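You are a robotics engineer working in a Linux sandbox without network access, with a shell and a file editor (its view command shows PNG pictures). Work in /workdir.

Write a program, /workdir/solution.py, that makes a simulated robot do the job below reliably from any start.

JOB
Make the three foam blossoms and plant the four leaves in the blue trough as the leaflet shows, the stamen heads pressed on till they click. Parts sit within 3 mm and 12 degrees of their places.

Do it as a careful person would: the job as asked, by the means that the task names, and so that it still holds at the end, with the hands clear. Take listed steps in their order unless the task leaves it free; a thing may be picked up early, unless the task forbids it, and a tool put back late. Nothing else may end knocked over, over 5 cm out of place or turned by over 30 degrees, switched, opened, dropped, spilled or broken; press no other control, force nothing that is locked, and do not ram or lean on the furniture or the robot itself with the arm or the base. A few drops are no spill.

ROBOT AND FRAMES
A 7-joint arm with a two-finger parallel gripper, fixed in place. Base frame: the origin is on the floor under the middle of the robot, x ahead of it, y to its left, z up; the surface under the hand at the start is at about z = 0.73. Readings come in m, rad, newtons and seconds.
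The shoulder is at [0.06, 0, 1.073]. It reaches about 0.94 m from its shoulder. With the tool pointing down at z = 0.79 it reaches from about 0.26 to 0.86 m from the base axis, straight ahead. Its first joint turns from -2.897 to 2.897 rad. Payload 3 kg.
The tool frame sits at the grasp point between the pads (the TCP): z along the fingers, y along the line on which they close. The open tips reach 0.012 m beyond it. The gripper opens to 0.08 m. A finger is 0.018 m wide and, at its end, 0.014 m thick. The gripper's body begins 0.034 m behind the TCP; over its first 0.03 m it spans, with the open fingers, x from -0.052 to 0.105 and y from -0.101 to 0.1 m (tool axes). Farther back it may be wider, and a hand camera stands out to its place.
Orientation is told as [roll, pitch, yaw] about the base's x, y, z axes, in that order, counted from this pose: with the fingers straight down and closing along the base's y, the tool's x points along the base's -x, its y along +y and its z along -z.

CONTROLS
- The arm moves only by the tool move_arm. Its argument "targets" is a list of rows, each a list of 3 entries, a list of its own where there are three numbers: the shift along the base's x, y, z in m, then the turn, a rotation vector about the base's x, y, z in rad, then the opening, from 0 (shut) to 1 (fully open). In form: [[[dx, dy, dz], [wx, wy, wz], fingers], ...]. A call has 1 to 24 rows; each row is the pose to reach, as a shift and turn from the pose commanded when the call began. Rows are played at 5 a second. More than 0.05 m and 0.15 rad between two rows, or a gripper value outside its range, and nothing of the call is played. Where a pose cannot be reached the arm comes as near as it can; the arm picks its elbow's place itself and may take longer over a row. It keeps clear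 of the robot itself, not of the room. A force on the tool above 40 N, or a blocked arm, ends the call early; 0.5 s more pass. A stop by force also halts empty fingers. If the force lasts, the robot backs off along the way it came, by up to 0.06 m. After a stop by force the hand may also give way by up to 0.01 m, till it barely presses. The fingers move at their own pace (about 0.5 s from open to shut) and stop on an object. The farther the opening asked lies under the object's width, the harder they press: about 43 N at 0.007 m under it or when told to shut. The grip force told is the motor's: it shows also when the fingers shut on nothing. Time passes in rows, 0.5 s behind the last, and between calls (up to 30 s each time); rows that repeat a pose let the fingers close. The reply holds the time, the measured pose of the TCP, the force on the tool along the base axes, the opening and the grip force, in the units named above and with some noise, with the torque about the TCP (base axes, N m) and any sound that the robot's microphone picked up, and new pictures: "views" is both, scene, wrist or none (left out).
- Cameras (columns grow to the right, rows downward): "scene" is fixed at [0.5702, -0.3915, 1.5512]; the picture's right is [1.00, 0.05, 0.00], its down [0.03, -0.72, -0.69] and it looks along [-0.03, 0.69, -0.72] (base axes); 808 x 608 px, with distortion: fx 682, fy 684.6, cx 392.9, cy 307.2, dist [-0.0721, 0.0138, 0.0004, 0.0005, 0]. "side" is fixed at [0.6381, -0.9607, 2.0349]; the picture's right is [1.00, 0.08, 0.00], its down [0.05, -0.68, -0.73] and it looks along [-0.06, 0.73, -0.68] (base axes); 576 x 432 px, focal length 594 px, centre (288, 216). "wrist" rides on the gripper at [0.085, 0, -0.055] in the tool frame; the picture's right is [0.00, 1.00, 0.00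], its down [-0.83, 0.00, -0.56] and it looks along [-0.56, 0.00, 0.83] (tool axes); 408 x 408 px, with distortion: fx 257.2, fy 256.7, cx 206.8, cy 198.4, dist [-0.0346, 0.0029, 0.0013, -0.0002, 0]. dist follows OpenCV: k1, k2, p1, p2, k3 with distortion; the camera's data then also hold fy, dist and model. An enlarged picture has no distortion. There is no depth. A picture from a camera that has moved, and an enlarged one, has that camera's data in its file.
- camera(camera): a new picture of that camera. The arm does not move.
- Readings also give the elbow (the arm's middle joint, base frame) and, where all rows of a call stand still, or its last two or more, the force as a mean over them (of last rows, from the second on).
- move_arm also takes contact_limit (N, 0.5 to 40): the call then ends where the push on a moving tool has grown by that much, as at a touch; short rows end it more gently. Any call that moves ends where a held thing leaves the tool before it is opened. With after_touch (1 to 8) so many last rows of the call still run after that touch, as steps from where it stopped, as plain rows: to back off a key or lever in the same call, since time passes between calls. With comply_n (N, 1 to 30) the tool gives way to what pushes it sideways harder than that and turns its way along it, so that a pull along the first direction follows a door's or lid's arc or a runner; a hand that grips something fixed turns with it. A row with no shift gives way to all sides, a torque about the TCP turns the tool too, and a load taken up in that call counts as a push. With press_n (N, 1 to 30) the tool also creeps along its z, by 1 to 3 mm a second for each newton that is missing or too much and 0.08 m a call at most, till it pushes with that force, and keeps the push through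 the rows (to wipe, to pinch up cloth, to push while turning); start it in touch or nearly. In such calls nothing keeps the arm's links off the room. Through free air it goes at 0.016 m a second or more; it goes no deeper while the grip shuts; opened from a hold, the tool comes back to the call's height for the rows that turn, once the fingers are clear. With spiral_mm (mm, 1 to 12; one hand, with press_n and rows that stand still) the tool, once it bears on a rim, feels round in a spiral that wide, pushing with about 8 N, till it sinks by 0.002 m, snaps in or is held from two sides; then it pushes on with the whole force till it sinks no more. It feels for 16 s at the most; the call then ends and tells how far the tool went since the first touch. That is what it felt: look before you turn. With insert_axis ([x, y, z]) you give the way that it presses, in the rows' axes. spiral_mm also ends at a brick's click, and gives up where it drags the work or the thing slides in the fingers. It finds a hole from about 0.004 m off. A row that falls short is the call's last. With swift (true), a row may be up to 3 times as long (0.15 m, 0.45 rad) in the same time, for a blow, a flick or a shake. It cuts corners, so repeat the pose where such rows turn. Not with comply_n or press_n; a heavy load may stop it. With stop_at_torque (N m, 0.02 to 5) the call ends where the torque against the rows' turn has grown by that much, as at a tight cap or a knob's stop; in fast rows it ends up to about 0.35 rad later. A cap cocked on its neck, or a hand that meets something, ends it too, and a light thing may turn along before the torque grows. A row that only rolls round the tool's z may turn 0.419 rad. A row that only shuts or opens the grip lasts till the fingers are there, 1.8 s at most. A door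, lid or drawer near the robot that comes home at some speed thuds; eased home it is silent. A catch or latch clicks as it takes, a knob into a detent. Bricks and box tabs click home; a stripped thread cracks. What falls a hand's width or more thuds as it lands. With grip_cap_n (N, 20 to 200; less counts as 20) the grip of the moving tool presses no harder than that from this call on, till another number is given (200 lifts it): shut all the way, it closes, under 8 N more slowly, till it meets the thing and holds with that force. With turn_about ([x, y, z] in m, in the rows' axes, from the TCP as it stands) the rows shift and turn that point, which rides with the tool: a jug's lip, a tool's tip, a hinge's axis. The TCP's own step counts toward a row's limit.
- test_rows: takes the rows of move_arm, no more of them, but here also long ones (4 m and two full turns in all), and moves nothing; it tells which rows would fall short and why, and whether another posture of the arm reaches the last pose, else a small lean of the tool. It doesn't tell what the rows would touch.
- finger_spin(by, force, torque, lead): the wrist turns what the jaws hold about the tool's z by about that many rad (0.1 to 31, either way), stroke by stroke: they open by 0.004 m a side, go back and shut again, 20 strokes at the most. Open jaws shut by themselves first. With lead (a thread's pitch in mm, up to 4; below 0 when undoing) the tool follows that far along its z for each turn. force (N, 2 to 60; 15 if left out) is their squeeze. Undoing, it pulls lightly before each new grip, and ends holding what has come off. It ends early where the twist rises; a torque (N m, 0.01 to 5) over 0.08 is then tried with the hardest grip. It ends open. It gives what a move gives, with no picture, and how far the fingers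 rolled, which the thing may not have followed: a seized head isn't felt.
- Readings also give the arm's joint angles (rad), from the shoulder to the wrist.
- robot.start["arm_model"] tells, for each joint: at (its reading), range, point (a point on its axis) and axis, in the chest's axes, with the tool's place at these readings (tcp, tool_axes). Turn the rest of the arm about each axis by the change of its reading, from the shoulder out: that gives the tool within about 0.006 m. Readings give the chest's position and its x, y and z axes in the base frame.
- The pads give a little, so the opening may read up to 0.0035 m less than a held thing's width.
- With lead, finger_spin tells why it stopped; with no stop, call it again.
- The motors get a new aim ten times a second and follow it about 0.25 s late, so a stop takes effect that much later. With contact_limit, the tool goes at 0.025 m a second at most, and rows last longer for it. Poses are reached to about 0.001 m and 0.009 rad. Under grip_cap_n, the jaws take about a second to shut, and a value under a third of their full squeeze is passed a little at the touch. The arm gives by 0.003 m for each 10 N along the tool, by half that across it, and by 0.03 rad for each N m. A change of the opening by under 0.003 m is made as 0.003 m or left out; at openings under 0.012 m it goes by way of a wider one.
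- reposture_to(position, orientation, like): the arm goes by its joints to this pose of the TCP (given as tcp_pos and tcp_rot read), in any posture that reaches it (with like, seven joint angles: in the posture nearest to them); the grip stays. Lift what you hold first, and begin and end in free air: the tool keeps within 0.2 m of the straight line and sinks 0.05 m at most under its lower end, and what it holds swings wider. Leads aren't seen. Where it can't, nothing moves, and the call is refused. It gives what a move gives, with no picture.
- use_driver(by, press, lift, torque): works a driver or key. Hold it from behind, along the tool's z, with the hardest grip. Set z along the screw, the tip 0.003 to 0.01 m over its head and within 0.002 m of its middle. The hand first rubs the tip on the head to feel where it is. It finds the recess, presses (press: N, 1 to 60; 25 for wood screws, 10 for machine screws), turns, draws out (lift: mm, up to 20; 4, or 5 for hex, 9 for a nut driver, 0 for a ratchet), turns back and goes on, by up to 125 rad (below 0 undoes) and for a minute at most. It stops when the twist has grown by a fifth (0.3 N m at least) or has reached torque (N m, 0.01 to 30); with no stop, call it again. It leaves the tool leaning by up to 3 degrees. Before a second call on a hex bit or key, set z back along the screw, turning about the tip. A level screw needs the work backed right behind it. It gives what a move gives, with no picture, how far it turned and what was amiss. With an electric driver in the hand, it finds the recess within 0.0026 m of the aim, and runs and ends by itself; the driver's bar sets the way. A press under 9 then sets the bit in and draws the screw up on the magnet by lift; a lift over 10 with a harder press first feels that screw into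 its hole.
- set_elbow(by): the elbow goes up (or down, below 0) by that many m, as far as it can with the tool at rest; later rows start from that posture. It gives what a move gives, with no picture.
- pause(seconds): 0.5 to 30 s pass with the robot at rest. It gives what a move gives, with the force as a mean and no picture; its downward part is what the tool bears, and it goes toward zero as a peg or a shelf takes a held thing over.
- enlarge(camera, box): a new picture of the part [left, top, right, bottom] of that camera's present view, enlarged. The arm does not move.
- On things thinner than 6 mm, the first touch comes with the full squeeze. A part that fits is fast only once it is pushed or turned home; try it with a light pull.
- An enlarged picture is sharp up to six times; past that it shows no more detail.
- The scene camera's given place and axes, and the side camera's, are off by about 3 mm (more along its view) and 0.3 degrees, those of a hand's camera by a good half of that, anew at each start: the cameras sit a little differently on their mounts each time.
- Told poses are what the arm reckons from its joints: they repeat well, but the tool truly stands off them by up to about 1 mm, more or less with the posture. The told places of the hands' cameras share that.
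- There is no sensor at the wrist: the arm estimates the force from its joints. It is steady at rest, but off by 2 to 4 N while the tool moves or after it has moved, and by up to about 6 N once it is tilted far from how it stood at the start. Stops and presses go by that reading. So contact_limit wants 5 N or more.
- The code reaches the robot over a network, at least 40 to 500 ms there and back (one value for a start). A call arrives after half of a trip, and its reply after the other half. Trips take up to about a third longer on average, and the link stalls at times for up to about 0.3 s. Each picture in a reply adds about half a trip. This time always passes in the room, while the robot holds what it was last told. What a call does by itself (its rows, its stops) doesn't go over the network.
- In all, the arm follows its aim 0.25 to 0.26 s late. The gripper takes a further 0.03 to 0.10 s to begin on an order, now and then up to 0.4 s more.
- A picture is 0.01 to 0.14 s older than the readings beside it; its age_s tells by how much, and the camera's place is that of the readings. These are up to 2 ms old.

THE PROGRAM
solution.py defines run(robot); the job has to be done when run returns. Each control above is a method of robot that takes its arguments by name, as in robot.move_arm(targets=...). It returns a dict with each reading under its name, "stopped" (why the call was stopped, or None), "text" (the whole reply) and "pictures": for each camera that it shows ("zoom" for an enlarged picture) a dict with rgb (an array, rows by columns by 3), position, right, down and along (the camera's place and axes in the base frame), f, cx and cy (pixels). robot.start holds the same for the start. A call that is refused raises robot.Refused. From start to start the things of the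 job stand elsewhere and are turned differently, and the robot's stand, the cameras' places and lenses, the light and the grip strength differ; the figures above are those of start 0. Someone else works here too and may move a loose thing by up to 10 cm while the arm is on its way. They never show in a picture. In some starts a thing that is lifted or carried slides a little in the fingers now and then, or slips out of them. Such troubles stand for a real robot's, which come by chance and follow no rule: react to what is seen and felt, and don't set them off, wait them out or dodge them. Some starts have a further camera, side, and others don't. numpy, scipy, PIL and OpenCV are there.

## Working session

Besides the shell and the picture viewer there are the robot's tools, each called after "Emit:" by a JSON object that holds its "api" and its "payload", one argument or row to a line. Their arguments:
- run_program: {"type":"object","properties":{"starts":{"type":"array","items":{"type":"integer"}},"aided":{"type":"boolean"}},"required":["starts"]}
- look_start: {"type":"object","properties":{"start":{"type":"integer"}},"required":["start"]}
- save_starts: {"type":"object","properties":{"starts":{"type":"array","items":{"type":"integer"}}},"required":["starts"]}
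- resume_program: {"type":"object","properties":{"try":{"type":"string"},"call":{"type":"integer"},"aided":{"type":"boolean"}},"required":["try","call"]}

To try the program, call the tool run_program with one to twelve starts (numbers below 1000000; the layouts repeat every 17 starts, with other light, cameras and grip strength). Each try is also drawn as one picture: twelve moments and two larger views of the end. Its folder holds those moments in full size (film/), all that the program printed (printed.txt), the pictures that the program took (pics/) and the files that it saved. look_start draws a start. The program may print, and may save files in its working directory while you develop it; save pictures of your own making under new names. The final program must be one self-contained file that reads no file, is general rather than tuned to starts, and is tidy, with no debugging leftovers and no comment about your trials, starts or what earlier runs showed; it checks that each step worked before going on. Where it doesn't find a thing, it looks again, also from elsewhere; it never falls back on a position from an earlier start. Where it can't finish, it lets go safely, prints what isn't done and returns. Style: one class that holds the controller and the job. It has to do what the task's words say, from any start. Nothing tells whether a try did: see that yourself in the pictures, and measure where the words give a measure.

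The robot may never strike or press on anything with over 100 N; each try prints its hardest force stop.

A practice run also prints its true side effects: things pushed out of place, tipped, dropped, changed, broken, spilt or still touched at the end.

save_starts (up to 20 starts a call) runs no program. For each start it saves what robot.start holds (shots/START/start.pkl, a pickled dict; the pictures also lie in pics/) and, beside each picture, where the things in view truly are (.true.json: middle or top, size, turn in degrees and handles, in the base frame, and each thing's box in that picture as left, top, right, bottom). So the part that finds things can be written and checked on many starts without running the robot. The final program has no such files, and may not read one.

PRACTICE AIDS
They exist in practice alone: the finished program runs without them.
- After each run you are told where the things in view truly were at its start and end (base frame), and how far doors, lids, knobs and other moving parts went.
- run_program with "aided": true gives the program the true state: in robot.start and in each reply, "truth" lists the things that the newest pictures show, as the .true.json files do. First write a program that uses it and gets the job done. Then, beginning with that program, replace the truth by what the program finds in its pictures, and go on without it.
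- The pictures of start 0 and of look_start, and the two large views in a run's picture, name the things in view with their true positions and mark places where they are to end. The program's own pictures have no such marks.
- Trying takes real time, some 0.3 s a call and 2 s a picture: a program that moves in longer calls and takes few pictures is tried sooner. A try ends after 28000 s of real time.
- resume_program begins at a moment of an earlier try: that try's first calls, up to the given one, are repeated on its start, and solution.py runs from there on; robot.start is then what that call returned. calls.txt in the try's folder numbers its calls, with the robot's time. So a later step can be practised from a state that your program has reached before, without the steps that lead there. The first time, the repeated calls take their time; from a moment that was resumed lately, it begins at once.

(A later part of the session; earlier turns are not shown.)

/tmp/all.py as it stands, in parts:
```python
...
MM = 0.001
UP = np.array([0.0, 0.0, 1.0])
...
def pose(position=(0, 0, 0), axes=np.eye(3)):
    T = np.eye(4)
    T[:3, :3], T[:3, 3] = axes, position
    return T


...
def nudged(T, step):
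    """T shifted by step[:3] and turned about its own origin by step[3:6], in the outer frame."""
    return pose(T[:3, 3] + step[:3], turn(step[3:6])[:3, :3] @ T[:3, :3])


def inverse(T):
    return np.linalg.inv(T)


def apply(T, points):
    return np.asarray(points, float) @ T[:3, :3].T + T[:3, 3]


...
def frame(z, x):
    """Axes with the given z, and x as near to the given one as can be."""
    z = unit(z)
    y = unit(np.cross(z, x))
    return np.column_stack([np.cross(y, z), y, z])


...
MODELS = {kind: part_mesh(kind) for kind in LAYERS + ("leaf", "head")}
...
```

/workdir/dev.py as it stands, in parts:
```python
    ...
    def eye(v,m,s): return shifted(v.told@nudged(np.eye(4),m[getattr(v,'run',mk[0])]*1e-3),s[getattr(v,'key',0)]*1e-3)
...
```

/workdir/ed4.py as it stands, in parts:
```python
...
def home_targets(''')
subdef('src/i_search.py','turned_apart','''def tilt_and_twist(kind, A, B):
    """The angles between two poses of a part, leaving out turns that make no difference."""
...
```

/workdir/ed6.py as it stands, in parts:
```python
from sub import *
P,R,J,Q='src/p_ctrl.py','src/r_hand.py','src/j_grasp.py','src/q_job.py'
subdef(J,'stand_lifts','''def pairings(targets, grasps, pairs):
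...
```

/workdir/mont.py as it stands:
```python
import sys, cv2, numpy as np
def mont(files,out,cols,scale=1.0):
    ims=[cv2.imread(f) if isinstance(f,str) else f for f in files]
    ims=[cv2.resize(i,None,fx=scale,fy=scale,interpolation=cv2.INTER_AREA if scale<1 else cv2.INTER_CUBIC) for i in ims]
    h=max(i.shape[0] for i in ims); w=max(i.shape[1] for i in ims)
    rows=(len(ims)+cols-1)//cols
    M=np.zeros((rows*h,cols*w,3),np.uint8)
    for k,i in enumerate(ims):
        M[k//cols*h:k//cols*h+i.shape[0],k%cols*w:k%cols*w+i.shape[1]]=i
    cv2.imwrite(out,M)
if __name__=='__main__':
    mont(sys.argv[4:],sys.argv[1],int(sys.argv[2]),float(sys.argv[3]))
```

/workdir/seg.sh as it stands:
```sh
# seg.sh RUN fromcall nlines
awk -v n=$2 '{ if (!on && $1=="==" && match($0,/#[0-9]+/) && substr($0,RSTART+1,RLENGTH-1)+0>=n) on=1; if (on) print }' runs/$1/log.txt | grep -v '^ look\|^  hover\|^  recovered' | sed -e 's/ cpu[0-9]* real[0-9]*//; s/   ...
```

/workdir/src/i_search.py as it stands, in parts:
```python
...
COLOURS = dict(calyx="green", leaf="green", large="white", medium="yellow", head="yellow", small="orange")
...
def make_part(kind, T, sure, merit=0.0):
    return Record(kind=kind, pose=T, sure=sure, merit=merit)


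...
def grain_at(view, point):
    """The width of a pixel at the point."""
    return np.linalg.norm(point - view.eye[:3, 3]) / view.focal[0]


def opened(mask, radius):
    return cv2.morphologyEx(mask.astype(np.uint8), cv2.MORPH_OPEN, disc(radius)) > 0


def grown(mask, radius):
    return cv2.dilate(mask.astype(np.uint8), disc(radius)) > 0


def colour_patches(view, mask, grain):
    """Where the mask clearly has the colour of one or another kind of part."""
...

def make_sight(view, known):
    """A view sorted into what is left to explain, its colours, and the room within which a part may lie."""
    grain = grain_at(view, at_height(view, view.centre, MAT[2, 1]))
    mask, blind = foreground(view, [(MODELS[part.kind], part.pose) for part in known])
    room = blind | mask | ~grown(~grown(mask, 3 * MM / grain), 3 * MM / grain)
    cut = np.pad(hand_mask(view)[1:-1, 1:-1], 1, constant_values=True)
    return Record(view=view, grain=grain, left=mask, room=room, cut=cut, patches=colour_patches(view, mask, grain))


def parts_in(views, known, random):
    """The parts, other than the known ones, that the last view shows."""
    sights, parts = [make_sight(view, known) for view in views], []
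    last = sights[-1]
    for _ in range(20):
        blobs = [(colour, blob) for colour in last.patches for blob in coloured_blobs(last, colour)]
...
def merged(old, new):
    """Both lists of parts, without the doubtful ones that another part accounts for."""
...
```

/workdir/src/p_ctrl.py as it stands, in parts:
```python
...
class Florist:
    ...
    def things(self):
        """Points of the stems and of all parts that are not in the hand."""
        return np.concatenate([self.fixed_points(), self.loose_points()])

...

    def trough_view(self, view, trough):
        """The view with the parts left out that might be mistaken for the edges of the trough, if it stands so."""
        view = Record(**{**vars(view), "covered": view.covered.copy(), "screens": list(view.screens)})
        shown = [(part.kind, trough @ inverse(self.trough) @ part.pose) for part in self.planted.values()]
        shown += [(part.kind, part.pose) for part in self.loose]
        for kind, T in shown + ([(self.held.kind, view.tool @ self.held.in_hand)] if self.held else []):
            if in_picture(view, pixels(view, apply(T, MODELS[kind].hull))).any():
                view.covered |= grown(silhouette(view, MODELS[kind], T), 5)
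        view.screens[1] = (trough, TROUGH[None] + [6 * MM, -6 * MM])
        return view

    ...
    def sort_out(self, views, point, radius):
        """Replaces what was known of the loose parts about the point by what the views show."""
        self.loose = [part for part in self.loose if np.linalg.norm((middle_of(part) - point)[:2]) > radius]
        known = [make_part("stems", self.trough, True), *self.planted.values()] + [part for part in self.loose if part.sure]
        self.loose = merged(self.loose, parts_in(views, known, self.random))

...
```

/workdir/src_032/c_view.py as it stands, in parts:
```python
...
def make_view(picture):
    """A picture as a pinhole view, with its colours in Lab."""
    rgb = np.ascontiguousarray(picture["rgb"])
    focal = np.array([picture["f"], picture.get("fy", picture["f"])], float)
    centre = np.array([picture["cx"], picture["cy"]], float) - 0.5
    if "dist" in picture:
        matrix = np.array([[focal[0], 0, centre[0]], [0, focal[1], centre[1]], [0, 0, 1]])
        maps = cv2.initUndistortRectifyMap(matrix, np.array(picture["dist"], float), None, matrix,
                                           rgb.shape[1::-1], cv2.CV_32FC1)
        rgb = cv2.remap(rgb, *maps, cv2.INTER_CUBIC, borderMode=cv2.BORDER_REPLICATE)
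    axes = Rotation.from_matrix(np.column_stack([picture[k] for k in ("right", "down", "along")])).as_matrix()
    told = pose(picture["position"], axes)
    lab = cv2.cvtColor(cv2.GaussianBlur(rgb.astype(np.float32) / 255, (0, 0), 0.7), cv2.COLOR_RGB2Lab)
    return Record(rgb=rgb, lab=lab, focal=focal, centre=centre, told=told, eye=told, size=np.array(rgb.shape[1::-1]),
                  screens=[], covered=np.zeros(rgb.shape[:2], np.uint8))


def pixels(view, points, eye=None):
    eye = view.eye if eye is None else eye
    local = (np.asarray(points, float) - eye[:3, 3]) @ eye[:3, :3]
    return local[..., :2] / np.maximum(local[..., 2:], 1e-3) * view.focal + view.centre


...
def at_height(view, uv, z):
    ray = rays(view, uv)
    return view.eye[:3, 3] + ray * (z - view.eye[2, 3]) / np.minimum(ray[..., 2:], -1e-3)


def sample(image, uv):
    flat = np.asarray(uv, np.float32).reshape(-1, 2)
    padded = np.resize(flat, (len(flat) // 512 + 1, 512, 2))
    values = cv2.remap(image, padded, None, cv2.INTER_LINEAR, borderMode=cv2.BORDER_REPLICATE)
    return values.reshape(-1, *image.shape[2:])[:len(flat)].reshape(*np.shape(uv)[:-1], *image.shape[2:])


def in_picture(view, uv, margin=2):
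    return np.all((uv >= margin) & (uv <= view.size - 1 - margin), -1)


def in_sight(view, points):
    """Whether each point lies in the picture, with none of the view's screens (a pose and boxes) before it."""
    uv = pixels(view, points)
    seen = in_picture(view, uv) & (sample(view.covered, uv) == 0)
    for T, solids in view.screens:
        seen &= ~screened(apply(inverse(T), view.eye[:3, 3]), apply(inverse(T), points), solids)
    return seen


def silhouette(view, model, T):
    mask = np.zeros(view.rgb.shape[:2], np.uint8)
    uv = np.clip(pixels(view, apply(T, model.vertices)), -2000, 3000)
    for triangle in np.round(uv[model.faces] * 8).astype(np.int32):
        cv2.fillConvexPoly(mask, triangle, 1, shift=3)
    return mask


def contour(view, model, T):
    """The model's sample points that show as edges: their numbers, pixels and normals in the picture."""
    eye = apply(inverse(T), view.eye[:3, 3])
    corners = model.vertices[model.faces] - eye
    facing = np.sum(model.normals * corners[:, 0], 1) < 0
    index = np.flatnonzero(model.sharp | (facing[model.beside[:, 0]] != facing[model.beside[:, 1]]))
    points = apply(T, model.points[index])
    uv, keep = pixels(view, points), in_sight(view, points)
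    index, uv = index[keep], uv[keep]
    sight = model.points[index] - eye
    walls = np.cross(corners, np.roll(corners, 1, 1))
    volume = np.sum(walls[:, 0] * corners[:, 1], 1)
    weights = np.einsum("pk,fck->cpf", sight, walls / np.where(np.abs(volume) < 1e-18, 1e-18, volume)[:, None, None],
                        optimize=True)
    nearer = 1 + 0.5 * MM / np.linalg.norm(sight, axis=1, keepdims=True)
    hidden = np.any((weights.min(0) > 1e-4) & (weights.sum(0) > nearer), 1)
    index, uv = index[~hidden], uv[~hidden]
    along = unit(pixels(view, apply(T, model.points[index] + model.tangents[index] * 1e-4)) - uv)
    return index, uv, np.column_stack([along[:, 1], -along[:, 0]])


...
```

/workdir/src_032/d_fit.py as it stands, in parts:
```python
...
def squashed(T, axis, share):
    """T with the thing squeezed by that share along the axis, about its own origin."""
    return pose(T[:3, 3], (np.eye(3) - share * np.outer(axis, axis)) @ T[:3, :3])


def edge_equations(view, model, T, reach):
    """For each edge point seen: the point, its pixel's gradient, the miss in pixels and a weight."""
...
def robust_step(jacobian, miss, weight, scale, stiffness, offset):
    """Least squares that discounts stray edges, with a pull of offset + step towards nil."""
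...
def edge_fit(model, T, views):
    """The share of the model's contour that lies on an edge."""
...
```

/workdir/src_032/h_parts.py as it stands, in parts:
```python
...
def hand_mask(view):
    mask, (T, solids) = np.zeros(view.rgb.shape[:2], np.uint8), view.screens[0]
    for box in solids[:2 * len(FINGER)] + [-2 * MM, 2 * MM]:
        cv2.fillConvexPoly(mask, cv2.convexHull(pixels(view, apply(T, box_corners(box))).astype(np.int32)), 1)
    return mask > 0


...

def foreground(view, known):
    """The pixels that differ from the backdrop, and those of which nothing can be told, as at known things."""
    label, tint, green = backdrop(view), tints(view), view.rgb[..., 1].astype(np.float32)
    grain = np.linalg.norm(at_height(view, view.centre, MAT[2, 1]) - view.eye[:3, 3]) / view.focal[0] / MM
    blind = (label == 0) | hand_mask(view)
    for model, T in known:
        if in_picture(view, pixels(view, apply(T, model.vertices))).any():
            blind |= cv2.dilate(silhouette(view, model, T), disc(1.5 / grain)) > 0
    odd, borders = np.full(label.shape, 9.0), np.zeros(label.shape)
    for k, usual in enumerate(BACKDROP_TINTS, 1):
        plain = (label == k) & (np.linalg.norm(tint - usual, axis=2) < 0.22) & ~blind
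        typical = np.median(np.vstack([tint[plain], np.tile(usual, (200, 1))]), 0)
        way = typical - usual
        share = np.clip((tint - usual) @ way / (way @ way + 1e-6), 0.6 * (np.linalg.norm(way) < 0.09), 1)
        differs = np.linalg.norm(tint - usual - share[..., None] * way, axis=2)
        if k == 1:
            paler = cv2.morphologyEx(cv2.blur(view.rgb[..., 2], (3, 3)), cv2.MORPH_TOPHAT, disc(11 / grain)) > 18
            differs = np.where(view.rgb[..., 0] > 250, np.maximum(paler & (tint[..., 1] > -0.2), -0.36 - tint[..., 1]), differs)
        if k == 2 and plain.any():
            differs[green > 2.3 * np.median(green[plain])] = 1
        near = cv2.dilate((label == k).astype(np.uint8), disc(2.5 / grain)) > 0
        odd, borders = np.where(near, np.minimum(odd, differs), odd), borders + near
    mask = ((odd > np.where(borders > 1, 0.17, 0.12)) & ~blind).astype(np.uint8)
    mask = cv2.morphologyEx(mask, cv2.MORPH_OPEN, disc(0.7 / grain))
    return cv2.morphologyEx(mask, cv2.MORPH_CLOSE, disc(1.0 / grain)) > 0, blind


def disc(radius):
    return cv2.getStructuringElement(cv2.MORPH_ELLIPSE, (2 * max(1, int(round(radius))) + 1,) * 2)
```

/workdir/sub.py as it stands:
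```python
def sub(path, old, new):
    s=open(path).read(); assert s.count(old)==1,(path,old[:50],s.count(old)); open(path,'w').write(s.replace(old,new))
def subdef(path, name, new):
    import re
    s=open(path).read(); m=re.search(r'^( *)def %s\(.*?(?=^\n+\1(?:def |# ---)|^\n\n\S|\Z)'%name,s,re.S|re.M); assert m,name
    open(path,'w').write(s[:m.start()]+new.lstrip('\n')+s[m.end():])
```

Emit:
{"api": "resume_program", "payload": {
  "try": "033_start20",
  "call": 593
}}

```text
start 20: the program ran to its end; ended at 950 s after 99 calls; force stops 0; side effects: none; picture: runs/036_start20/film.png
truly, at the start (base frame, m): calyx middle [0.325, 0.45, 0.742], turned -123.0 degrees; large petal layer middle [0.148, 0.638, 0.736], turned 51.0 degrees; medium petal layer middle [0.228, 0.445, 0.743], turned -137.0 degrees; small petal layer middle [0.515, 0.521, 0.744], turned -143.0 degrees; calyx middle [0.442, 0.553, 0.742], turned 165.0 degrees; large petal layer middle [0.257, 0.612, 0.742], turned -20.0 degrees; medium petal layer middle [0.346, 0.547, 0.743], turned 48.0 degrees; small petal layer middle [0.46, 0.267, 0.744], turned -176.0 degrees; calyx middle [0.311, 0.388, 0.742], turned -47.0 degrees; large petal layer middle [0.235, 0.718, 0.736], turned 91.0 degrees; medium petal layer middle [0.408, 0.677, 0.743], turned 14.0 degrees; small petal layer middle [0.524, 0.237, 0.744], turned 131.0 degrees; leaf pick middle [0.621, 0.006, 0.735], turned 168.0 degrees; leaf pick middle [0.836, 0.295, 0.745], turned 157.0 degrees; leaf pick middle [0.686, 0.232, 0.743], turned 163.0 degrees; leaf pick middle [0.752, 0.265, 0.758], turned -45.0 degrees
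truly, at the end (base frame, m): calyx middle [0.555, 0.385, 0.83], turned -115.0 degrees; large petal layer middle [0.148, 0.638, 0.736], turned 51.0 degrees; medium petal layer middle [0.228, 0.445, 0.743], turned -137.0 degrees; small petal layer middle [0.262, 0.532, 0.744], turned -130.0 degrees; calyx middle [0.487, 0.453, 0.812], turned 170.0 degrees; large petal layer middle [0.257, 0.612, 0.742], turned -20.0 degrees; medium petal layer middle [0.346, 0.547, 0.743], turned 48.0 degrees; small petal layer middle [0.46, 0.267, 0.744], turned -177.0 degrees; calyx middle [0.31, 0.388, 0.742], turned -36.0 degrees; large petal layer middle [0.235, 0.718, 0.736], turned 91.0 degrees; medium petal layer middle [0.408, 0.677, 0.743], turned 14.0 degrees; small petal layer middle [0.524, 0.237, 0.744], turned 131.0 degrees; leaf pick middle [0.465, 0.368, 0.779], turned -150.0 degrees; leaf pick middle [0.407, 0.448, 0.779], turned 157.0 degrees; leaf pick middle [0.611, 0.236, 0.779], turned -83.0 degrees; leaf pick middle [0.539, 0.295, 0.779], turned -119.0 degrees
31: 31.2/0.9 31.2/1.5 | 30.5/2.9 30.2/2.0 | 30.2/2.5* 30.2/1.6 | 
35,31: 35.3/0.1 29.8/2.5 29.8/2.4 | 35.5/0.1 30.0/2.2 30.0/1.6 | 35.5/0.0 30.0/2.6 30.0/2.3 | 
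33.5,30: 34.1/0.0 29.5/2.6* 29.5/1.9 | 33.6/0.1 30.2/2.0 30.2/1.3 | 33.4/0.0 29.8/2.5* 29.8/2.2 | 
32,28.5: 31.9/0.2 27.6/5.1* 27.6/4.8 | 30.7/3.4 28.6/3.5 28.6/4.0 | 31.7/0.6 27.4/5.8* 27.4/5.5 | 
31.5,28.5: 35.5/0.0 31.7/0.1 28.8/0.1* 28.3/7.3 | 34.8/0.0 30.0/2.3 28.3/4.3* 28.3/3.8 | 35.3/0.0 31.4/1.0 28.8/0.2* 29.0/2.3 | 
30.5,27.4: 33.6/0.1 29.8/2.2* 24.7/3.9* 28.3/2.3 | 33.6/0.0 29.8/1.8* 23.0/17.7* 25.2/23.2 | 33.8/0.1 30.5/0.1 26.6/6.8* 26.6/6.2 | 
ramp27: 27.1/0.7* 27.6/2.2 | 27.6/5.2 27.6/5.4 | 27.8/4.7 27.8/4.4 | 
ramp29: 29.3/8.3 29.0/0.0 | 28.8/0.9* 29.3/3.3 | 29.3/2.7 29.3/2.2 | 
35.8/0.1 ['fingers rolled: -0.105'] None [0.3083, 0.389, 0.7502]
35.8/0.1 36.0/0.1 ['fingers rolled: -0.105'] None [0.3086, 0.3888, 0.7502]
36.0/0.0
```

```bash
cd /workdir
grep -h "not where it was" runs/033_start25/log.txt runs/033_start27/log.txt runs/033_start32/log.txt | sed 's/.*|//; s/ t[0-9]* tcp\[[^]]*\]//; s/F\[[^]]*\]//' | tr -s ' ' | head -12; grep -h "not where it was" runs/033_start31/log.txt | head -2 | sed 's/.*|//; s/F\[[^]]*\]//'
```

```text
 #726 ln9 w43.9 g0.0 fit0.51 n1 sq0.00 d107
 #773 ln9 w43.8 g0.1 fit0.49 n1 sq0.00 d114
 #790 ln9 w43.8 g0.1 fit0.51 n1 sq-0.00 d117
 #807 ln9 w43.8 g0.1 fit0.53 n1 sq0.00 d120
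 #1121 ln12 w50.6 g0.0 fit0.41 n1 sq0.00 d164
 #1157 ln13 w50.6 g0.1 fit0.42 n1 sq0.00 d169
 #1193 ln13 w49.8 g0.1 fit0.41 n1 sq0.00 d174
 #97 ln26 w16.0 g0.1 fit0.47 n1 sq0.00 d014
 #196 ln30 w17.6 g0.1 fit0.52 n1 sq-0.00 d028
 #858 ln9 w44.1 g0.2 fit0.01 n1 sq-0.00 d123
 #1207 t1588 tcp[-323.1   37.5   46. ] ln12 w44.6 g0.1  fit0.40 n1 sq0.00 d212
 #1224 t1609 tcp[-324.    38.    45.4] ln12 w44.6 g0.0  fit0.45 n1 sq0.00 d215
```

```bash
cd /workdir && python mont.py v/a.png 3 0.9 runs/033_start25/d107.jpg runs/033_start25/d164.jpg runs/033_start25/d169.jpg runs/033_start27/d014.jpg runs/033_start32/d123.jpg runs/033_start31/d212.jpg
```

```text
(no output)
```

View /workdir/v/a.png

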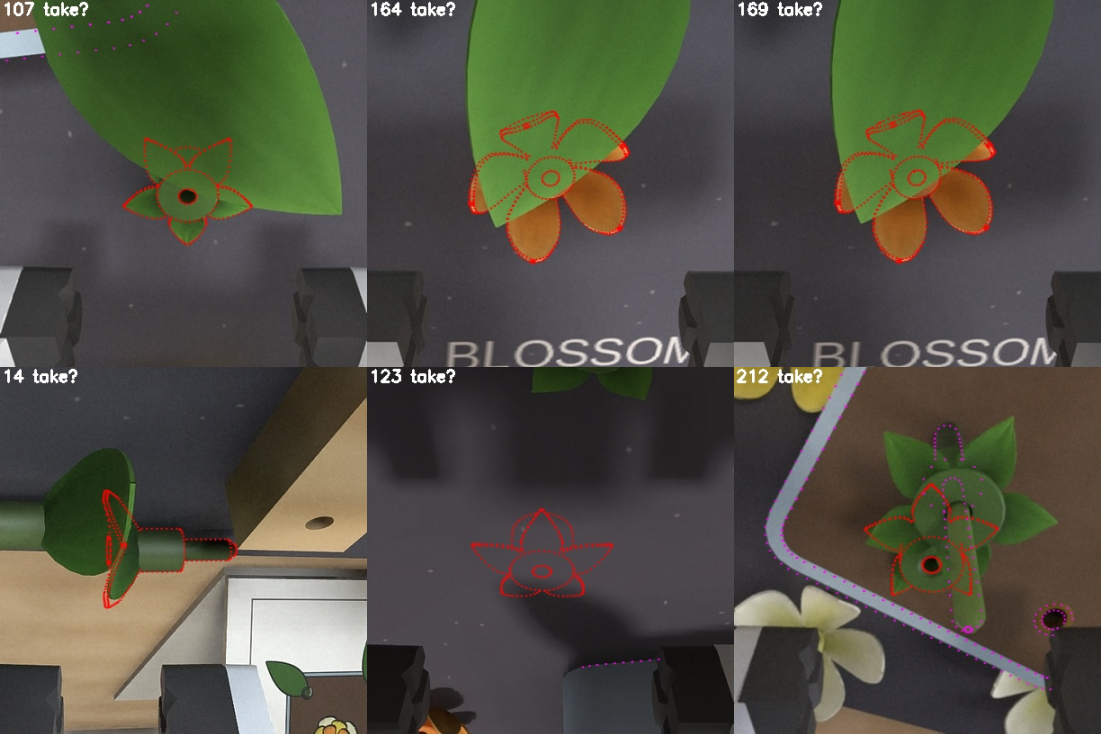

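```bash
cd /workdir && cp -r src src_033 && cat sub.py && cat chk6.py | head -40 && cat dev.py | head -40
```

```text
def sub(path, old, new):
    s=open(path).read(); assert s.count(old)==1,(path,old[:50],s.count(old)); open(path,'w').write(s.replace(old,new))
def subdef(path, name, new):
    import re
    s=open(path).read(); m=re.search(r'^( *)def %s\(.*?(?=^\n+\1(?:def |# ---)|^\n\n\S|\Z)'%name,s,re.S|re.M); assert m,name
    open(path,'w').write(s[:m.start()]+new.lstrip('\n')+s[m.end():])
from dev import *
import multiprocessing as mp
def one(d):
    cv2.setNumThreads(1)
    o=load(d); known=[]; rng=np.random.default_rng(0); t=time.time(); ims=[]
    for v in o['views']:
        new=parts_in([v],[p for p in known if p.sure],rng); known=merged(known,new)
        for p in new:
            im=draw(v,[(MODELS[p.kind],p.pose)],2); u=(pixels(v,middle_of(p))*2).astype(int)
            im=cv2.copyMakeBorder(im,100,100,100,100,0); im=im[u[1]:u[1]+200,u[0]:u[0]+200].copy()
            if im.shape[:2]==(200,200):
                cv2.putText(im,'%d %s %.2f %d'%(o['start'],p.kind,p.merit/1000,p.sure),(2,14),0,.5,(255,255,255)); p.im=im
    tr=truth(o['start'],o['world']); out=['start %d %.0fs %s'%(o['start'],time.time()-t,{k:sum(p.kind==k for p in known) for k in COLOURS})]
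    for p in known:
        V=apply(p.pose,MODELS[p.kind].vertices); c=middle_of(p); p.bad=not p.sure
        if p.kind!='head':
            q=min(tr,key=lambda q:np.linalg.norm(q.centre-c)); e=(c-q.centre)/MM; dt=angle(p.pose[:3,2],UP)-q.tilt
            p.bad|=q.kind!=p.kind or np.linalg.norm(e)>(6 if p.kind!='leaf' else 8) or abs(dt)>12
        else: q=p;e=c*0;dt=0
        if p.bad: out.append('   %s/%s at %s e %s tilt %.0f dt %.0f fit %.2f merit %.0f sure %d'%(p.kind,q.kind,np.round(c/MM),np.round(e),angle(p.pose[:3,2],UP),dt,p.merit/1000,p.merit,p.sure))
    return '\n'.join(out),known
if __name__=='__main__':
    ds=[d for d in sorted(glob.glob('runs/01[78]_*')) if len(sys.argv)<2 or d.split('start')[1] in sys.argv[1:]]
    R=mp.Pool(2).map(one,ds,1)
    for r in R: print(r[0])
    pickle.dump([r[1] for r in R],open('/tmp/found.pkl','wb'))
    ims=[p.im for r in R for p in r[1] if hasattr(p,'im') and (p.bad or len(ds)<3)]
    if ims: mont(ims[:48],'v/a.png',8)
import glob,pickle,sys,time,json
import os
open('/tmp/all.py','w').write(_src:=''.join(open(_f).read() for _f in sorted(glob.glob('/workdir/src/[a-y]_*.py')))); exec(compile(_src,'/tmp/all.py','exec'))
np.set_printoptions(precision=4,suppress=True,linewidth=170)
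from mont import mont
def vfile(path):
    path=path.replace('.png',''); d=json.load(open(path+'.json')); d['rgb']=cv2.imread(path+'.png')[...,::-1]; return make_view(d)
def draw(view,items,scale=1,col=None):
    im=cv2.resize(view.rgb[...,::-1].copy(),None,fx=scale,fy=scale,interpolation=cv2.INTER_CUBIC)
    for k,(m,T) in enumerate(items):
        i,uv,n=contour(view,m,T)
        for u in uv:
            cv2.circle(im,tuple(np.round(((u+.5)*scale-.5)*8).astype(int).tolist()),5,col or [(0,0,255),(255,0,255),(255,128,0)][k%3],-1,cv2.LINE_AA,3)
    return im
def shapefit(build,p0,groups,mount=None,fitmount=False,reaches=(12,8,5,4,3,3),fixed=(),posedof=None,viewshift=0,verbose=True,minstr=2.0,prior=1.0):
    """groups: list of dict(T,views[,run]); build(p)->(pieces,spacing). mount: dict run->6vec"""
    names=[k for k in p0 if k not in fixed]; p=dict(p0); mount={k:np.array(v,float) for k,v in (mount or {0:np.zeros(6)}).items()}; mk=list(mount)
    posedof=posedof or [0,1,2,3,4,5]; nd=len(posedof)
    keys=sorted({getattr(v,'key',0) for g in groups for v in g['views']}); vs={k:np.zeros(3) for k in keys}
    def eye(v,m,s): return shifted(v.told@nudged(np.eye(4),m[getattr(v,'run',mk[0])]*1e-3),s[getattr(v,'key',0)]*1e-3)
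    for reach in reaches:
        pcs,sp=build(p); M=mesh(pcs,sp); obs=[]
        for gi,g in enumerate(groups):
            for v in g['views']:
                v.eye=eye(v,mount,vs); i,uv,n=contour(v,M,g['T'])
                if len(i)<3: continue
                d,s=nearest_edges(v,uv,n,max(2,reach*min(1,v.focal[0]/900))); ok=s>minstr
                obs.append((gi,v,i[ok],n[ok],np.sum(n*uv,1)[ok]+d[ok],np.minimum(1,np.sqrt(s[ok]/10))))
        V0=M.vertices; J=[]
        for k in names:
            q=dict(p); q[k]+=0.01; J.append((np.concatenate([v for v,_ in build(q)[0]])*MM-V0)/0.01)
        J=np.array(J).reshape(len(names),*V0.shape)
        def unpack(x):
            a=len(names); dp=x[:a]; Ts=[]
            for g in groups:
                s=np.zeros(6); s[posedof]=x[a:a+nd]; a+=nd; Ts.append(nudged(g['T'],s*[1e-3,1e-3,1e-3,1e-2,1e-2,1e-2]))
            m=dict(mount); s=dict(vs)
            if fitmount:
                for k in mk: m[k]=mount[k]+x[a:a+6]; a+=6
            if viewshift:
```

```bash
cd /workdir && python - <<'P'
from sub import *
sub('src/c_view.py','screens=[], covered=np.zeros(rgb.shape[:2], np.uint8))','screens=[], depth=np.full(rgb.shape[:2], 9, np.float32))')
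sub('src/c_view.py','''with none of the view's screens (a pose and boxes) before it."""''','''with no known part and no screen (a pose and boxes) before it."""''')
sub('src/c_view.py','seen = in_picture(view, uv) & (sample(view.covered, uv) == 0)','seen = in_picture(view, uv) & (sample(view.depth, uv) > np.linalg.norm(points - view.eye[:3, 3], axis=-1))')
sub('src/c_view.py','def contour(view','''def behind(view, parts):
    """The view, told which of these parts shows at each pixel (from 1 on) and how far it is."""
    image = np.full((*view.rgb.shape[:2], 2), (9, 0), np.float32)
    corners = [apply(part.pose, MODELS[part.kind].vertices)[MODELS[part.kind].faces] for part in parts]
    owner = np.repeat(np.arange(len(parts)) + 1.0, [len(each) for each in corners])
    corners = np.concatenate([np.zeros((0, 3, 3))] + corners)
    uv, far = np.clip(pixels(view, corners), -2000, 3000), np.linalg.norm(corners - view.eye[:3, 3], axis=2).max(1)
    shown = np.flatnonzero(in_picture(view, uv, -20).any(1))
    for k in shown[np.argsort(-far[shown])]:
        cv2.fillConvexPoly(image, np.round(uv[k] * 8).astype(np.int32), (far[k], owner[k]), shift=3)
    return Record(**{**vars(view), "depth": cv2.erode(image[..., 0], np.ones((9, 9))), "owner": image[..., 1].astype(int)})


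def contour(view''')
subdef('src/d_fit.py','refine','''
def refine(model, T, views, reaches=(3, 2, 1.2, 0.7, 0.5), shift=5.0, tilt=20.0, twist=20.0, axes=None, pivot=(0, 0, 0),
           axis=UP, squash=0.0, squash_doubt=1e-5):
    """Moves the model till its contours lie on the pictures' edges, turning it about a pivot of its own. Doubts and
    reaches are in mm and degrees; the shift's doubt may differ along the axes, else across and along the line of sight."""
    doubt, offset = np.r_[np.ones(3) * shift * MM, np.radians([tilt, tilt, twist]), squash_doubt], np.zeros(7)
    if axes is None:
        axes = frame(apply(T, model.middle) - views[0].eye[:3, 3], views[0].eye[:3, 0])
    for reach in reaches:
        rows = []
        for view in views:
            points, gradient, miss, weight, span = edge_equations(view, model, squashed(T, axis, squash), reach * MM)
            jacobian = np.column_stack([gradient @ axes, np.cross(points - apply(T, pivot), gradient),
                                        -(gradient @ axis) * ((points - T[:3, 3]) @ axis)])
            rows.append((jacobian, miss, weight * 0.2, np.full(len(miss), max(0.5, span / 5))))
        step = robust_step(*map(np.concatenate, zip(*rows)), doubt ** -2.0, offset)
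        offset += step
        T, squash = nudged(T @ pose(pivot), np.r_[axes @ step[:3], step[3:6]]) @ inverse(pose(pivot)), squash + step[6]
    return Record(pose=T, squash=squash, fit=edge_fit(model, squashed(T, axis, squash), views))
''')
sub('src/h_parts.py','def foreground(view, known):\n    """The pixels that differ from the backdrop, and those of which nothing can be told, as at known things."""','def foreground(view):\n    """The pixels that differ from the backdrop, and those of which nothing can be told."""')
sub('src/h_parts.py','''    for model, T in known:
        if in_picture(view, pixels(view, apply(T, model.vertices))).any():
            blind |= cv2.dilate(silhouette(view, model, T), disc(1.5 / grain)) > 0
''','')
sub('src/h_parts.py','< 0.22) & ~blind','< 0.22) & ~blind & (view.owner == 0)')
subdef('src/i_search.py','make_sight','''
def make_sight(view, known):
    """A view sorted into what is left to explain, its colours, and the room within which a part may lie.
    Where a known part is, only another colour tells of something in front of it."""
    view, grain = behind(view, known), grain_at(view, at_height(view, view.centre, MAT[2, 1]))
    mask, blind = foreground(view)
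    shown = np.array([""] + [COLOURS.get(part.kind, "green") for part in known])[view.owner]
    strange = [patch & ~grown(shown == colour, 2 * MM / grain) for colour, patch in colour_patches(view, mask, grain).items()]
    blind |= grown(view.owner > 0, 1.5 * MM / grain) & ~np.any(strange, 0)
    mask = opened(mask & ~blind, 0.7 * MM / grain)
    room = blind | mask | ~grown(~grown(mask, 3 * MM / grain), 3 * MM / grain)
    cut = np.pad(hand_mask(view)[1:-1, 1:-1], 1, constant_values=True)
    return Record(view=view, grain=grain, left=mask, room=room, cut=cut, patches=colour_patches(view, mask, grain))
''')
subdef('src/p_ctrl.py','trough_view','''
    def others(self, part=None):
        """The parts whose poses are known, but for this one."""
        return [other for other in (*self.planted.values(), *self.loose) if other.sure and other is not part]

    def trough_view(self, view, trough):
        """The view with the parts left out that might be mistaken for the edges of the trough, if it stands so."""
        shown = [make_part(part.kind, trough @ inverse(self.trough) @ part.pose, True) for part in self.planted.values()]
        shown += [make_part(self.held.kind, view.tool @ self.held.in_hand, True)] if self.held else []
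        view = behind(view, shown + self.loose)
        view.screens = [view.screens[0], (trough, TROUGH[None] + [6 * MM, -6 * MM]), *view.screens[2:]]
        return view
''')
sub('src/p_ctrl.py','''known = [make_part("stems", self.trough, True), *self.planted.values()] + [part for part in self.loose if part.sure]
        self.loose = merged(self.loose, parts_in(views, known, self.random))''','''self.loose = merged(self.loose, parts_in(views, [make_part("stems", self.trough, True)] + self.others(), self.random))''')
P
grep -n "covered\|foreground(" src/*.py dbg.py dev.py | grep -v "covered, spilt\|covered = spilt\|covered -\|covered >\|\* covered\|covered = (np" ; sed -n '/^def load/,/^def /p' dev.py; sed -n '/^def unpack/,$p' dev.py | head -20
```

```text
src/h_parts.py:37:def foreground(view):
src/i_search.py:185:    mask, blind = foreground(view)
dbg.py:10:    d=dict(vars(v)); d.pop('lab'); d.pop('covered'); d['rgb']=cv2.imencode('.png',v.rgb)[1]; return d
dbg.py:57:wrap('recover',lambda f,r,t: log('  recovered',state(f)))
dev.py:64:    v=Record(**d); v.rgb=cv2.imdecode(d['rgb'],1); v.covered=np.zeros(v.rgb.shape[:2],np.uint8); v.lab=cv2.cvtColor(cv2.GaussianBlur(v.rgb.astype(np.float32) / 255, (0, 0), 0.7), cv2.COLOR_RGB2Lab); return v
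def load(d):
    o=pickle.load(open(d+'/out.pkl','rb')); o['views']=[unpack(v) for v in o['views']]; o['start']=int(d.rstrip('/').split('start')[1]); return o
KIND={'calyx':'calyx','large petal layer':'large','medium petal layer':'medium','small petal layer':'small','leaf pick':'leaf'}
def truth(start,world):
def unpack(d):
    v=Record(**d); v.rgb=cv2.imdecode(d['rgb'],1); v.covered=np.zeros(v.rgb.shape[:2],np.uint8); v.lab=cv2.cvtColor(cv2.GaussianBlur(v.rgb.astype(np.float32) / 255, (0, 0), 0.7), cv2.COLOR_RGB2Lab); return v
def load(d):
    o=pickle.load(open(d+'/out.pkl','rb')); o['views']=[unpack(v) for v in o['views']]; o['start']=int(d.rstrip('/').split('start')[1]); return o
KIND={'calyx':'calyx','large petal layer':'large','medium petal layer':'medium','small petal layer':'small','leaf pick':'leaf'}
def truth(start,world):
    t=json.load(open(f'/workdir/shots/{start%17}/pics/000_scene.true.json'))['things']
    return [Record(kind=KIND[x['name']],centre=apply(inverse(world),x['centre']),yaw=x['yaw']-heading(world[:3,0]),tilt=x['tilt']) for x in t]
```

```bash
cd /workdir && sh seg.sh 033_start22 1473 22; echo; sh seg.sh 033_start24 1200 14; echo;  sh seg.sh 033_start27 2210 26
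```

```text
== stamen head of blossom 2 #1473 ln0 w0.0 g26.4 F[0.4 -0.1 0.9]
 plan 0.5s xyz[340.4 -3.9 -33.3] yaw27.1 tilt84.3 -> home xyz[0. 22. 82.1] yaw-80.0 tilt0.0 c2.9 G [-2.3 6.4 24.6] th60 ln24 w17
 held moved5.1 [18.8 -1.4 19.6] xyz[338.1 -3.9 11.4] yaw24.9 tilt73.0 fit0.78 n25 d205 #1500 ln25 w16.3 g20.0 F[-1.2 -1.2 1.1]
 REFUSED 1504 reposture_to it found no way there; nothing moved from [1.836 0.792 -1.337 2.22 0.572 0.846 1.014] to [2.5952 1.2047 -1.9143 2.2823 0.6444 0.8236 0.6495] [0
 !! travel a pose is out of reach | #1508 ln46 w16.3 g19.6 F[-2.8 0.1 1.1] 
== stamen head of blossom 2 #1518 ln34 w25.3 g0.2 F[-1. -0.1 0.9]
 plan 0.5s xyz[255.8 12.5 -33.6] yaw26.2 tilt83.7 -> home xyz[0. 22. 82.1] yaw100.0 tilt0.0 c3.0 G [-3.4 9.4 20.4] th50 ln34 w17
 held moved1.6 [9.8 -0.1 22. ] xyz[255.3 13.2 10.9] yaw23.4 tilt79.2 fit0.83 n1 d209 #1539 ln34 w16.2 g18.1 F[-1.5 -1.1 0.3]
 REFUSED 1542 reposture_to it found no way there; nothing moved from [1.778 0.656 -1.227 2.272 0.831 0.749 1.075] to [2.553 1.1585 -1.6945 2.3304 0.6772 0.7054 0.7236] [0
 REFUSED 1547 reposture_to it found no way there; nothing moved from [2.684 0.55 -1.773 2.36 -0.325 0.595 1.424] to [2.3433 1.2614 -1.2834 2.2679 0.9178 0.4685 0.7812] [0
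 held moved0.7 [9.7 -0.1 21.9] xyz[-0.3 21.8 98. ] yaw102.8 tilt0.5 fit0.86 n1 d210 #1553 ln45 w16.2 g18.6 F[-2.5 0.7 2.6]
 slack [0.3 -0.5 0.6] fit0.98
 held moved9.1 [6.5 -0.2 24.4] xyz[4.2 23.7 85.3] yaw101.6 tilt24.1 fit0.67 n25 d211 #1557 ln45 w16.2 g18.2 F[-2.3 0.2 3.1]
 held moved9.9 [10.3 -0. 21.3] xyz[-0.5 20.3 97.5] yaw98.6 tilt0.1 fit0.83 n3 d212 #1559 ln45 w16.2 g18.4 F[-2. -0.6 0.6]
 lower False #1559 ln45 w16.2 g18.4 F[-2. -0.6 0.6]
 REFUSED 1561 reposture_to it found no way there; nothing moved from [2.272 0.738 -1.311 2.344 -0.168 0.394 1.525] to [2.39 1.2041 -1.3742 2.2981 0.8077 0.5203 0.8263] [0
 REFUSED 1566 reposture_to it found no way there; nothing moved from [2.267 0.738 -1.309 2.349 -0.175 0.374 1.511] to [2.3377 1.2585 -1.2866 2.2606 0.8844 0.4849 0.8265] 
 held moved1.0 [10.3 -0. 21.3] xyz[0.1 22.4 97.3] yaw104.7 tilt0.1 fit0.81 n1 d213 #1572 ln45 w16.2 g18.4 F[-3. -0.6 2.1]
 slack [0.2 -0.4 0.3] fit0.97
 held moved9.8 [6.6 -0.2 24.4] xyz[3.9 23.1 84.9] yaw99.8 tilt23.5 fit0.66 n25 d214 #1579 ln45 w16.2 g18.6 F[-2.2 0.9 2.5]
 held moved9.9 [10.3 -0. 21.3] xyz[-0.5 20.4 97.5] yaw94.8 tilt0.3 fit0.82 n3 d215 #1581 ln45 w16.1 g18.1 F[-1.5 0.1 1.2]
 lower False #1581 ln45 w16.1 g18.1 F[-1.5 0.1 1.2]

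== stamen head of blossom 2 #1202 ln11 w25.0 g0.1 F[3.1 -0.4 -0.8]
 plan 0.4s xyz[296.7 -90.4 -33.9] yaw10.9 tilt83.4 -> home xyz[0. 22. 82.1] yaw-20.0 tilt0.0 c2.2 G [6.4 -2.3 22.6] th60 ln23 w17
 held moved0.9 [15.7 -0.4 16.5] xyz[296.7 -90.2 11.2] yaw12.2 tilt83.0 fit0.81 n1 d169 #1225 ln23 w16.6 g19.7 F[0.5 0.9 0.4]
 held moved1.0 [15.8 -0.3 16.6] xyz[-0.2 22.2 97.1] yaw-18.9 tilt3.7 fit0.79 n1 d170 #1231 ln60 w16.6 g20.6 F[2.8 -1.4 -1.3]
 slack [0. -0.1 0.2] fit1.00
 held moved12.9 [7.8 -0.9 23. ] xyz[-6.7 28.5 87.3] yaw-22.3 tilt12.2 fit0.68 n25 d171 #1237 ln56 w16.6 g20.0 F[2.5 1.1 0.8]
 held moved6.6 [11.8 -0.3 20.9] xyz[-4.6 26.4 98.2] yaw-23.4 tilt20.7 fit0.80 n25 d172 #1239 ln56 w16.6 g20.2 F[3.8 -2.5 -1.8]
 lower False #1239 ln56 w16.6 g20.2 F[3.8 -2.5 -1.8]
 held moved9.7 [15. -0.3 17.3] xyz[4.6 18.5 98.4] yaw-14.4 tilt23.2 fit0.80 n23 d173 #1244 ln35 w16.6 g20.1 F[3. -1.5 1.7]
 held moved12.9 [10.2 -0.1 21.9] xyz[-5.7 25.8 98.9] yaw-20.9 tilt29.3 fit0.80 n14 d174 #1249 ln59 w16.6 g20.4 F[4. -0.8 -0.6]
 held moved0.2 [10.1 -0.1 21.9] xyz[0.1 22. 97. ] yaw0.4 tilt0.4 fit0.81 n1 d175 #1254 ln29 w16.6 g20.1 F[3.7 -0.2 0.9]
 slack [-0.1 -0.2 -0.1] fit1.00
 held moved0.8 [10.2 -0.1 22. ] xyz[1.7 21.4 84.3] yaw0.2 tilt2.8 fit0.80 n1 d176 #1258 ln29 w16.6 g20.9 F[1.1 -1. -0.2]
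 stop 1259  2: touch

== stamen head of blossom 1 #2289 ln34 w25.3 g0.1 F[-3. 1.5 1.6]
 plan 0.4s xyz[-292.1 -80. -33.9] yaw-66.1 tilt85.5 -> home xyz[-86.1 27.6 64.1] yaw18.7 tilt0.0 c2.8 G [-9.8 -1.7 19.6] th60 ln26 w17
 held moved0.9 [12.3 0. 18.5] xyz[-292.1 -80.5 10.6] yaw-58.5 tilt82.9 fit0.84 n1 d337 #2308 ln25 w16.3 g20.6 F[-1.7 2.4 1.9]
 held moved0.3 [12.3 0. 18.5] xyz[-85.7 27.1 79.2] yaw19.9 tilt0.1 fit0.87 n1 d338 #2313 ln57 w16.3 g20.3 F[-0.3 4. 1.1]
 slack [-0.4 0.4 0.2] fit1.00
 held moved13.6 [6.7 0.4 23.5] xyz[-80.4 31.7 68.7] yaw15.4 tilt29.2 fit0.54 n25 d339 #2320 ln57 w16.3 g20.0 F[0.9 2.6 -0.4]
 held moved0.8 [6.8 0.4 23.6] xyz[-79.6 32.3 80.5] yaw19.1 tilt29.4 fit0.80 n1 d340 #2322 ln57 w16.3 g20.1 F[-0.5 2.2 0.1]
 lower False #2322 ln57 w16.3 g20.1 F[-0.5 2.2 0.1]
 held moved0.4 [6.8 0.4 23.5] xyz[-85.4 26.7 78.5] yaw17.3 tilt0.3 fit0.81 n1 d341 #2327 ln28 w16.3 g19.8 F[-1.1 0.7 1.4]
 slack [-0.6 0.2 -0. ] fit0.99
 held moved0.8 [6.9 0.5 23.7] xyz[-87.5 26.5 65.3] yaw19.1 tilt3.1 fit0.78 n1 d342 #2334 ln28 w16.3 g20.4 F[-0.7 2. 1. ]
 lower True #2335 ln28 w16.3 g20.0 F[-3.8 1.7 2. ]
 slack [-0.8 0.7 -0. ] fit0.98
 slack [-0.6 0.5 -0.1] fit0.98
 SITS d1.2 a2.4/0.1 xyz[-87. 28.4 62.3] yaw-1.4 tilt2.4 fit0.98 n3 d343
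 press 0 #2360 ln0 w0.0 g32.6 F[0.5 1.1 1.2]
 press 0 #2371 ln0 w0.0 g32.5 F[0.8 0.1 -0.6]
 press 0 #2382 ln0 w0.0 g32.4 F[-2.3 1.6 2.8]
 review stamen head of blossom 1 #2382
 slack [-0.2 0.2 0.1] fit0.97
 slack [-0.4 0.2 0.1] fit0.98
 SITS d0.7 a7.0/0.2 xyz[-86.1 27.9 61.9] yaw-2.6 tilt7.0 fit0.98 n3 d344
== stamen head of blossom 2 #2395 ln55 w0.0 g32.5 F[-2.3 2. 3.1]
 plan 0.4s xyz[290.4 -144.3 -33.8] yaw-22.4 tilt84.8 -> home xyz[8.8 25.5 82.1] yaw118.7 tilt0.0 c3.3 G [-8.6 -5. 19.6] th60 ln25 w17
 held moved0.7 [11.6 -0.2 18.3] xyz[290.6 -144.3 11.5] yaw-16.7 tilt82.9 fit0.80 n1 d347 #2416 ln25 w16.3 g20.8 F[-1.3 1.4 1.9]
 held moved0.7 [11.6 -0.2 18.3] xyz[9.4 25.5 97.7] yaw115.8 tilt0.3 fit0.87 n1 d348 #2422 ln58 w16.3 g20.2 F[-2. 0.6 1.4]
```

```bash
cd /workdir && python mont.py v/a.png 3 0.9 runs/033_start27/d338.jpg runs/033_start27/d339.jpg runs/033_start27/d340.jpg runs/033_start27/d342.jpg runs/033_start27/d343.jpg runs/033_start27/d344.jpg
```

```text
(no output)
```

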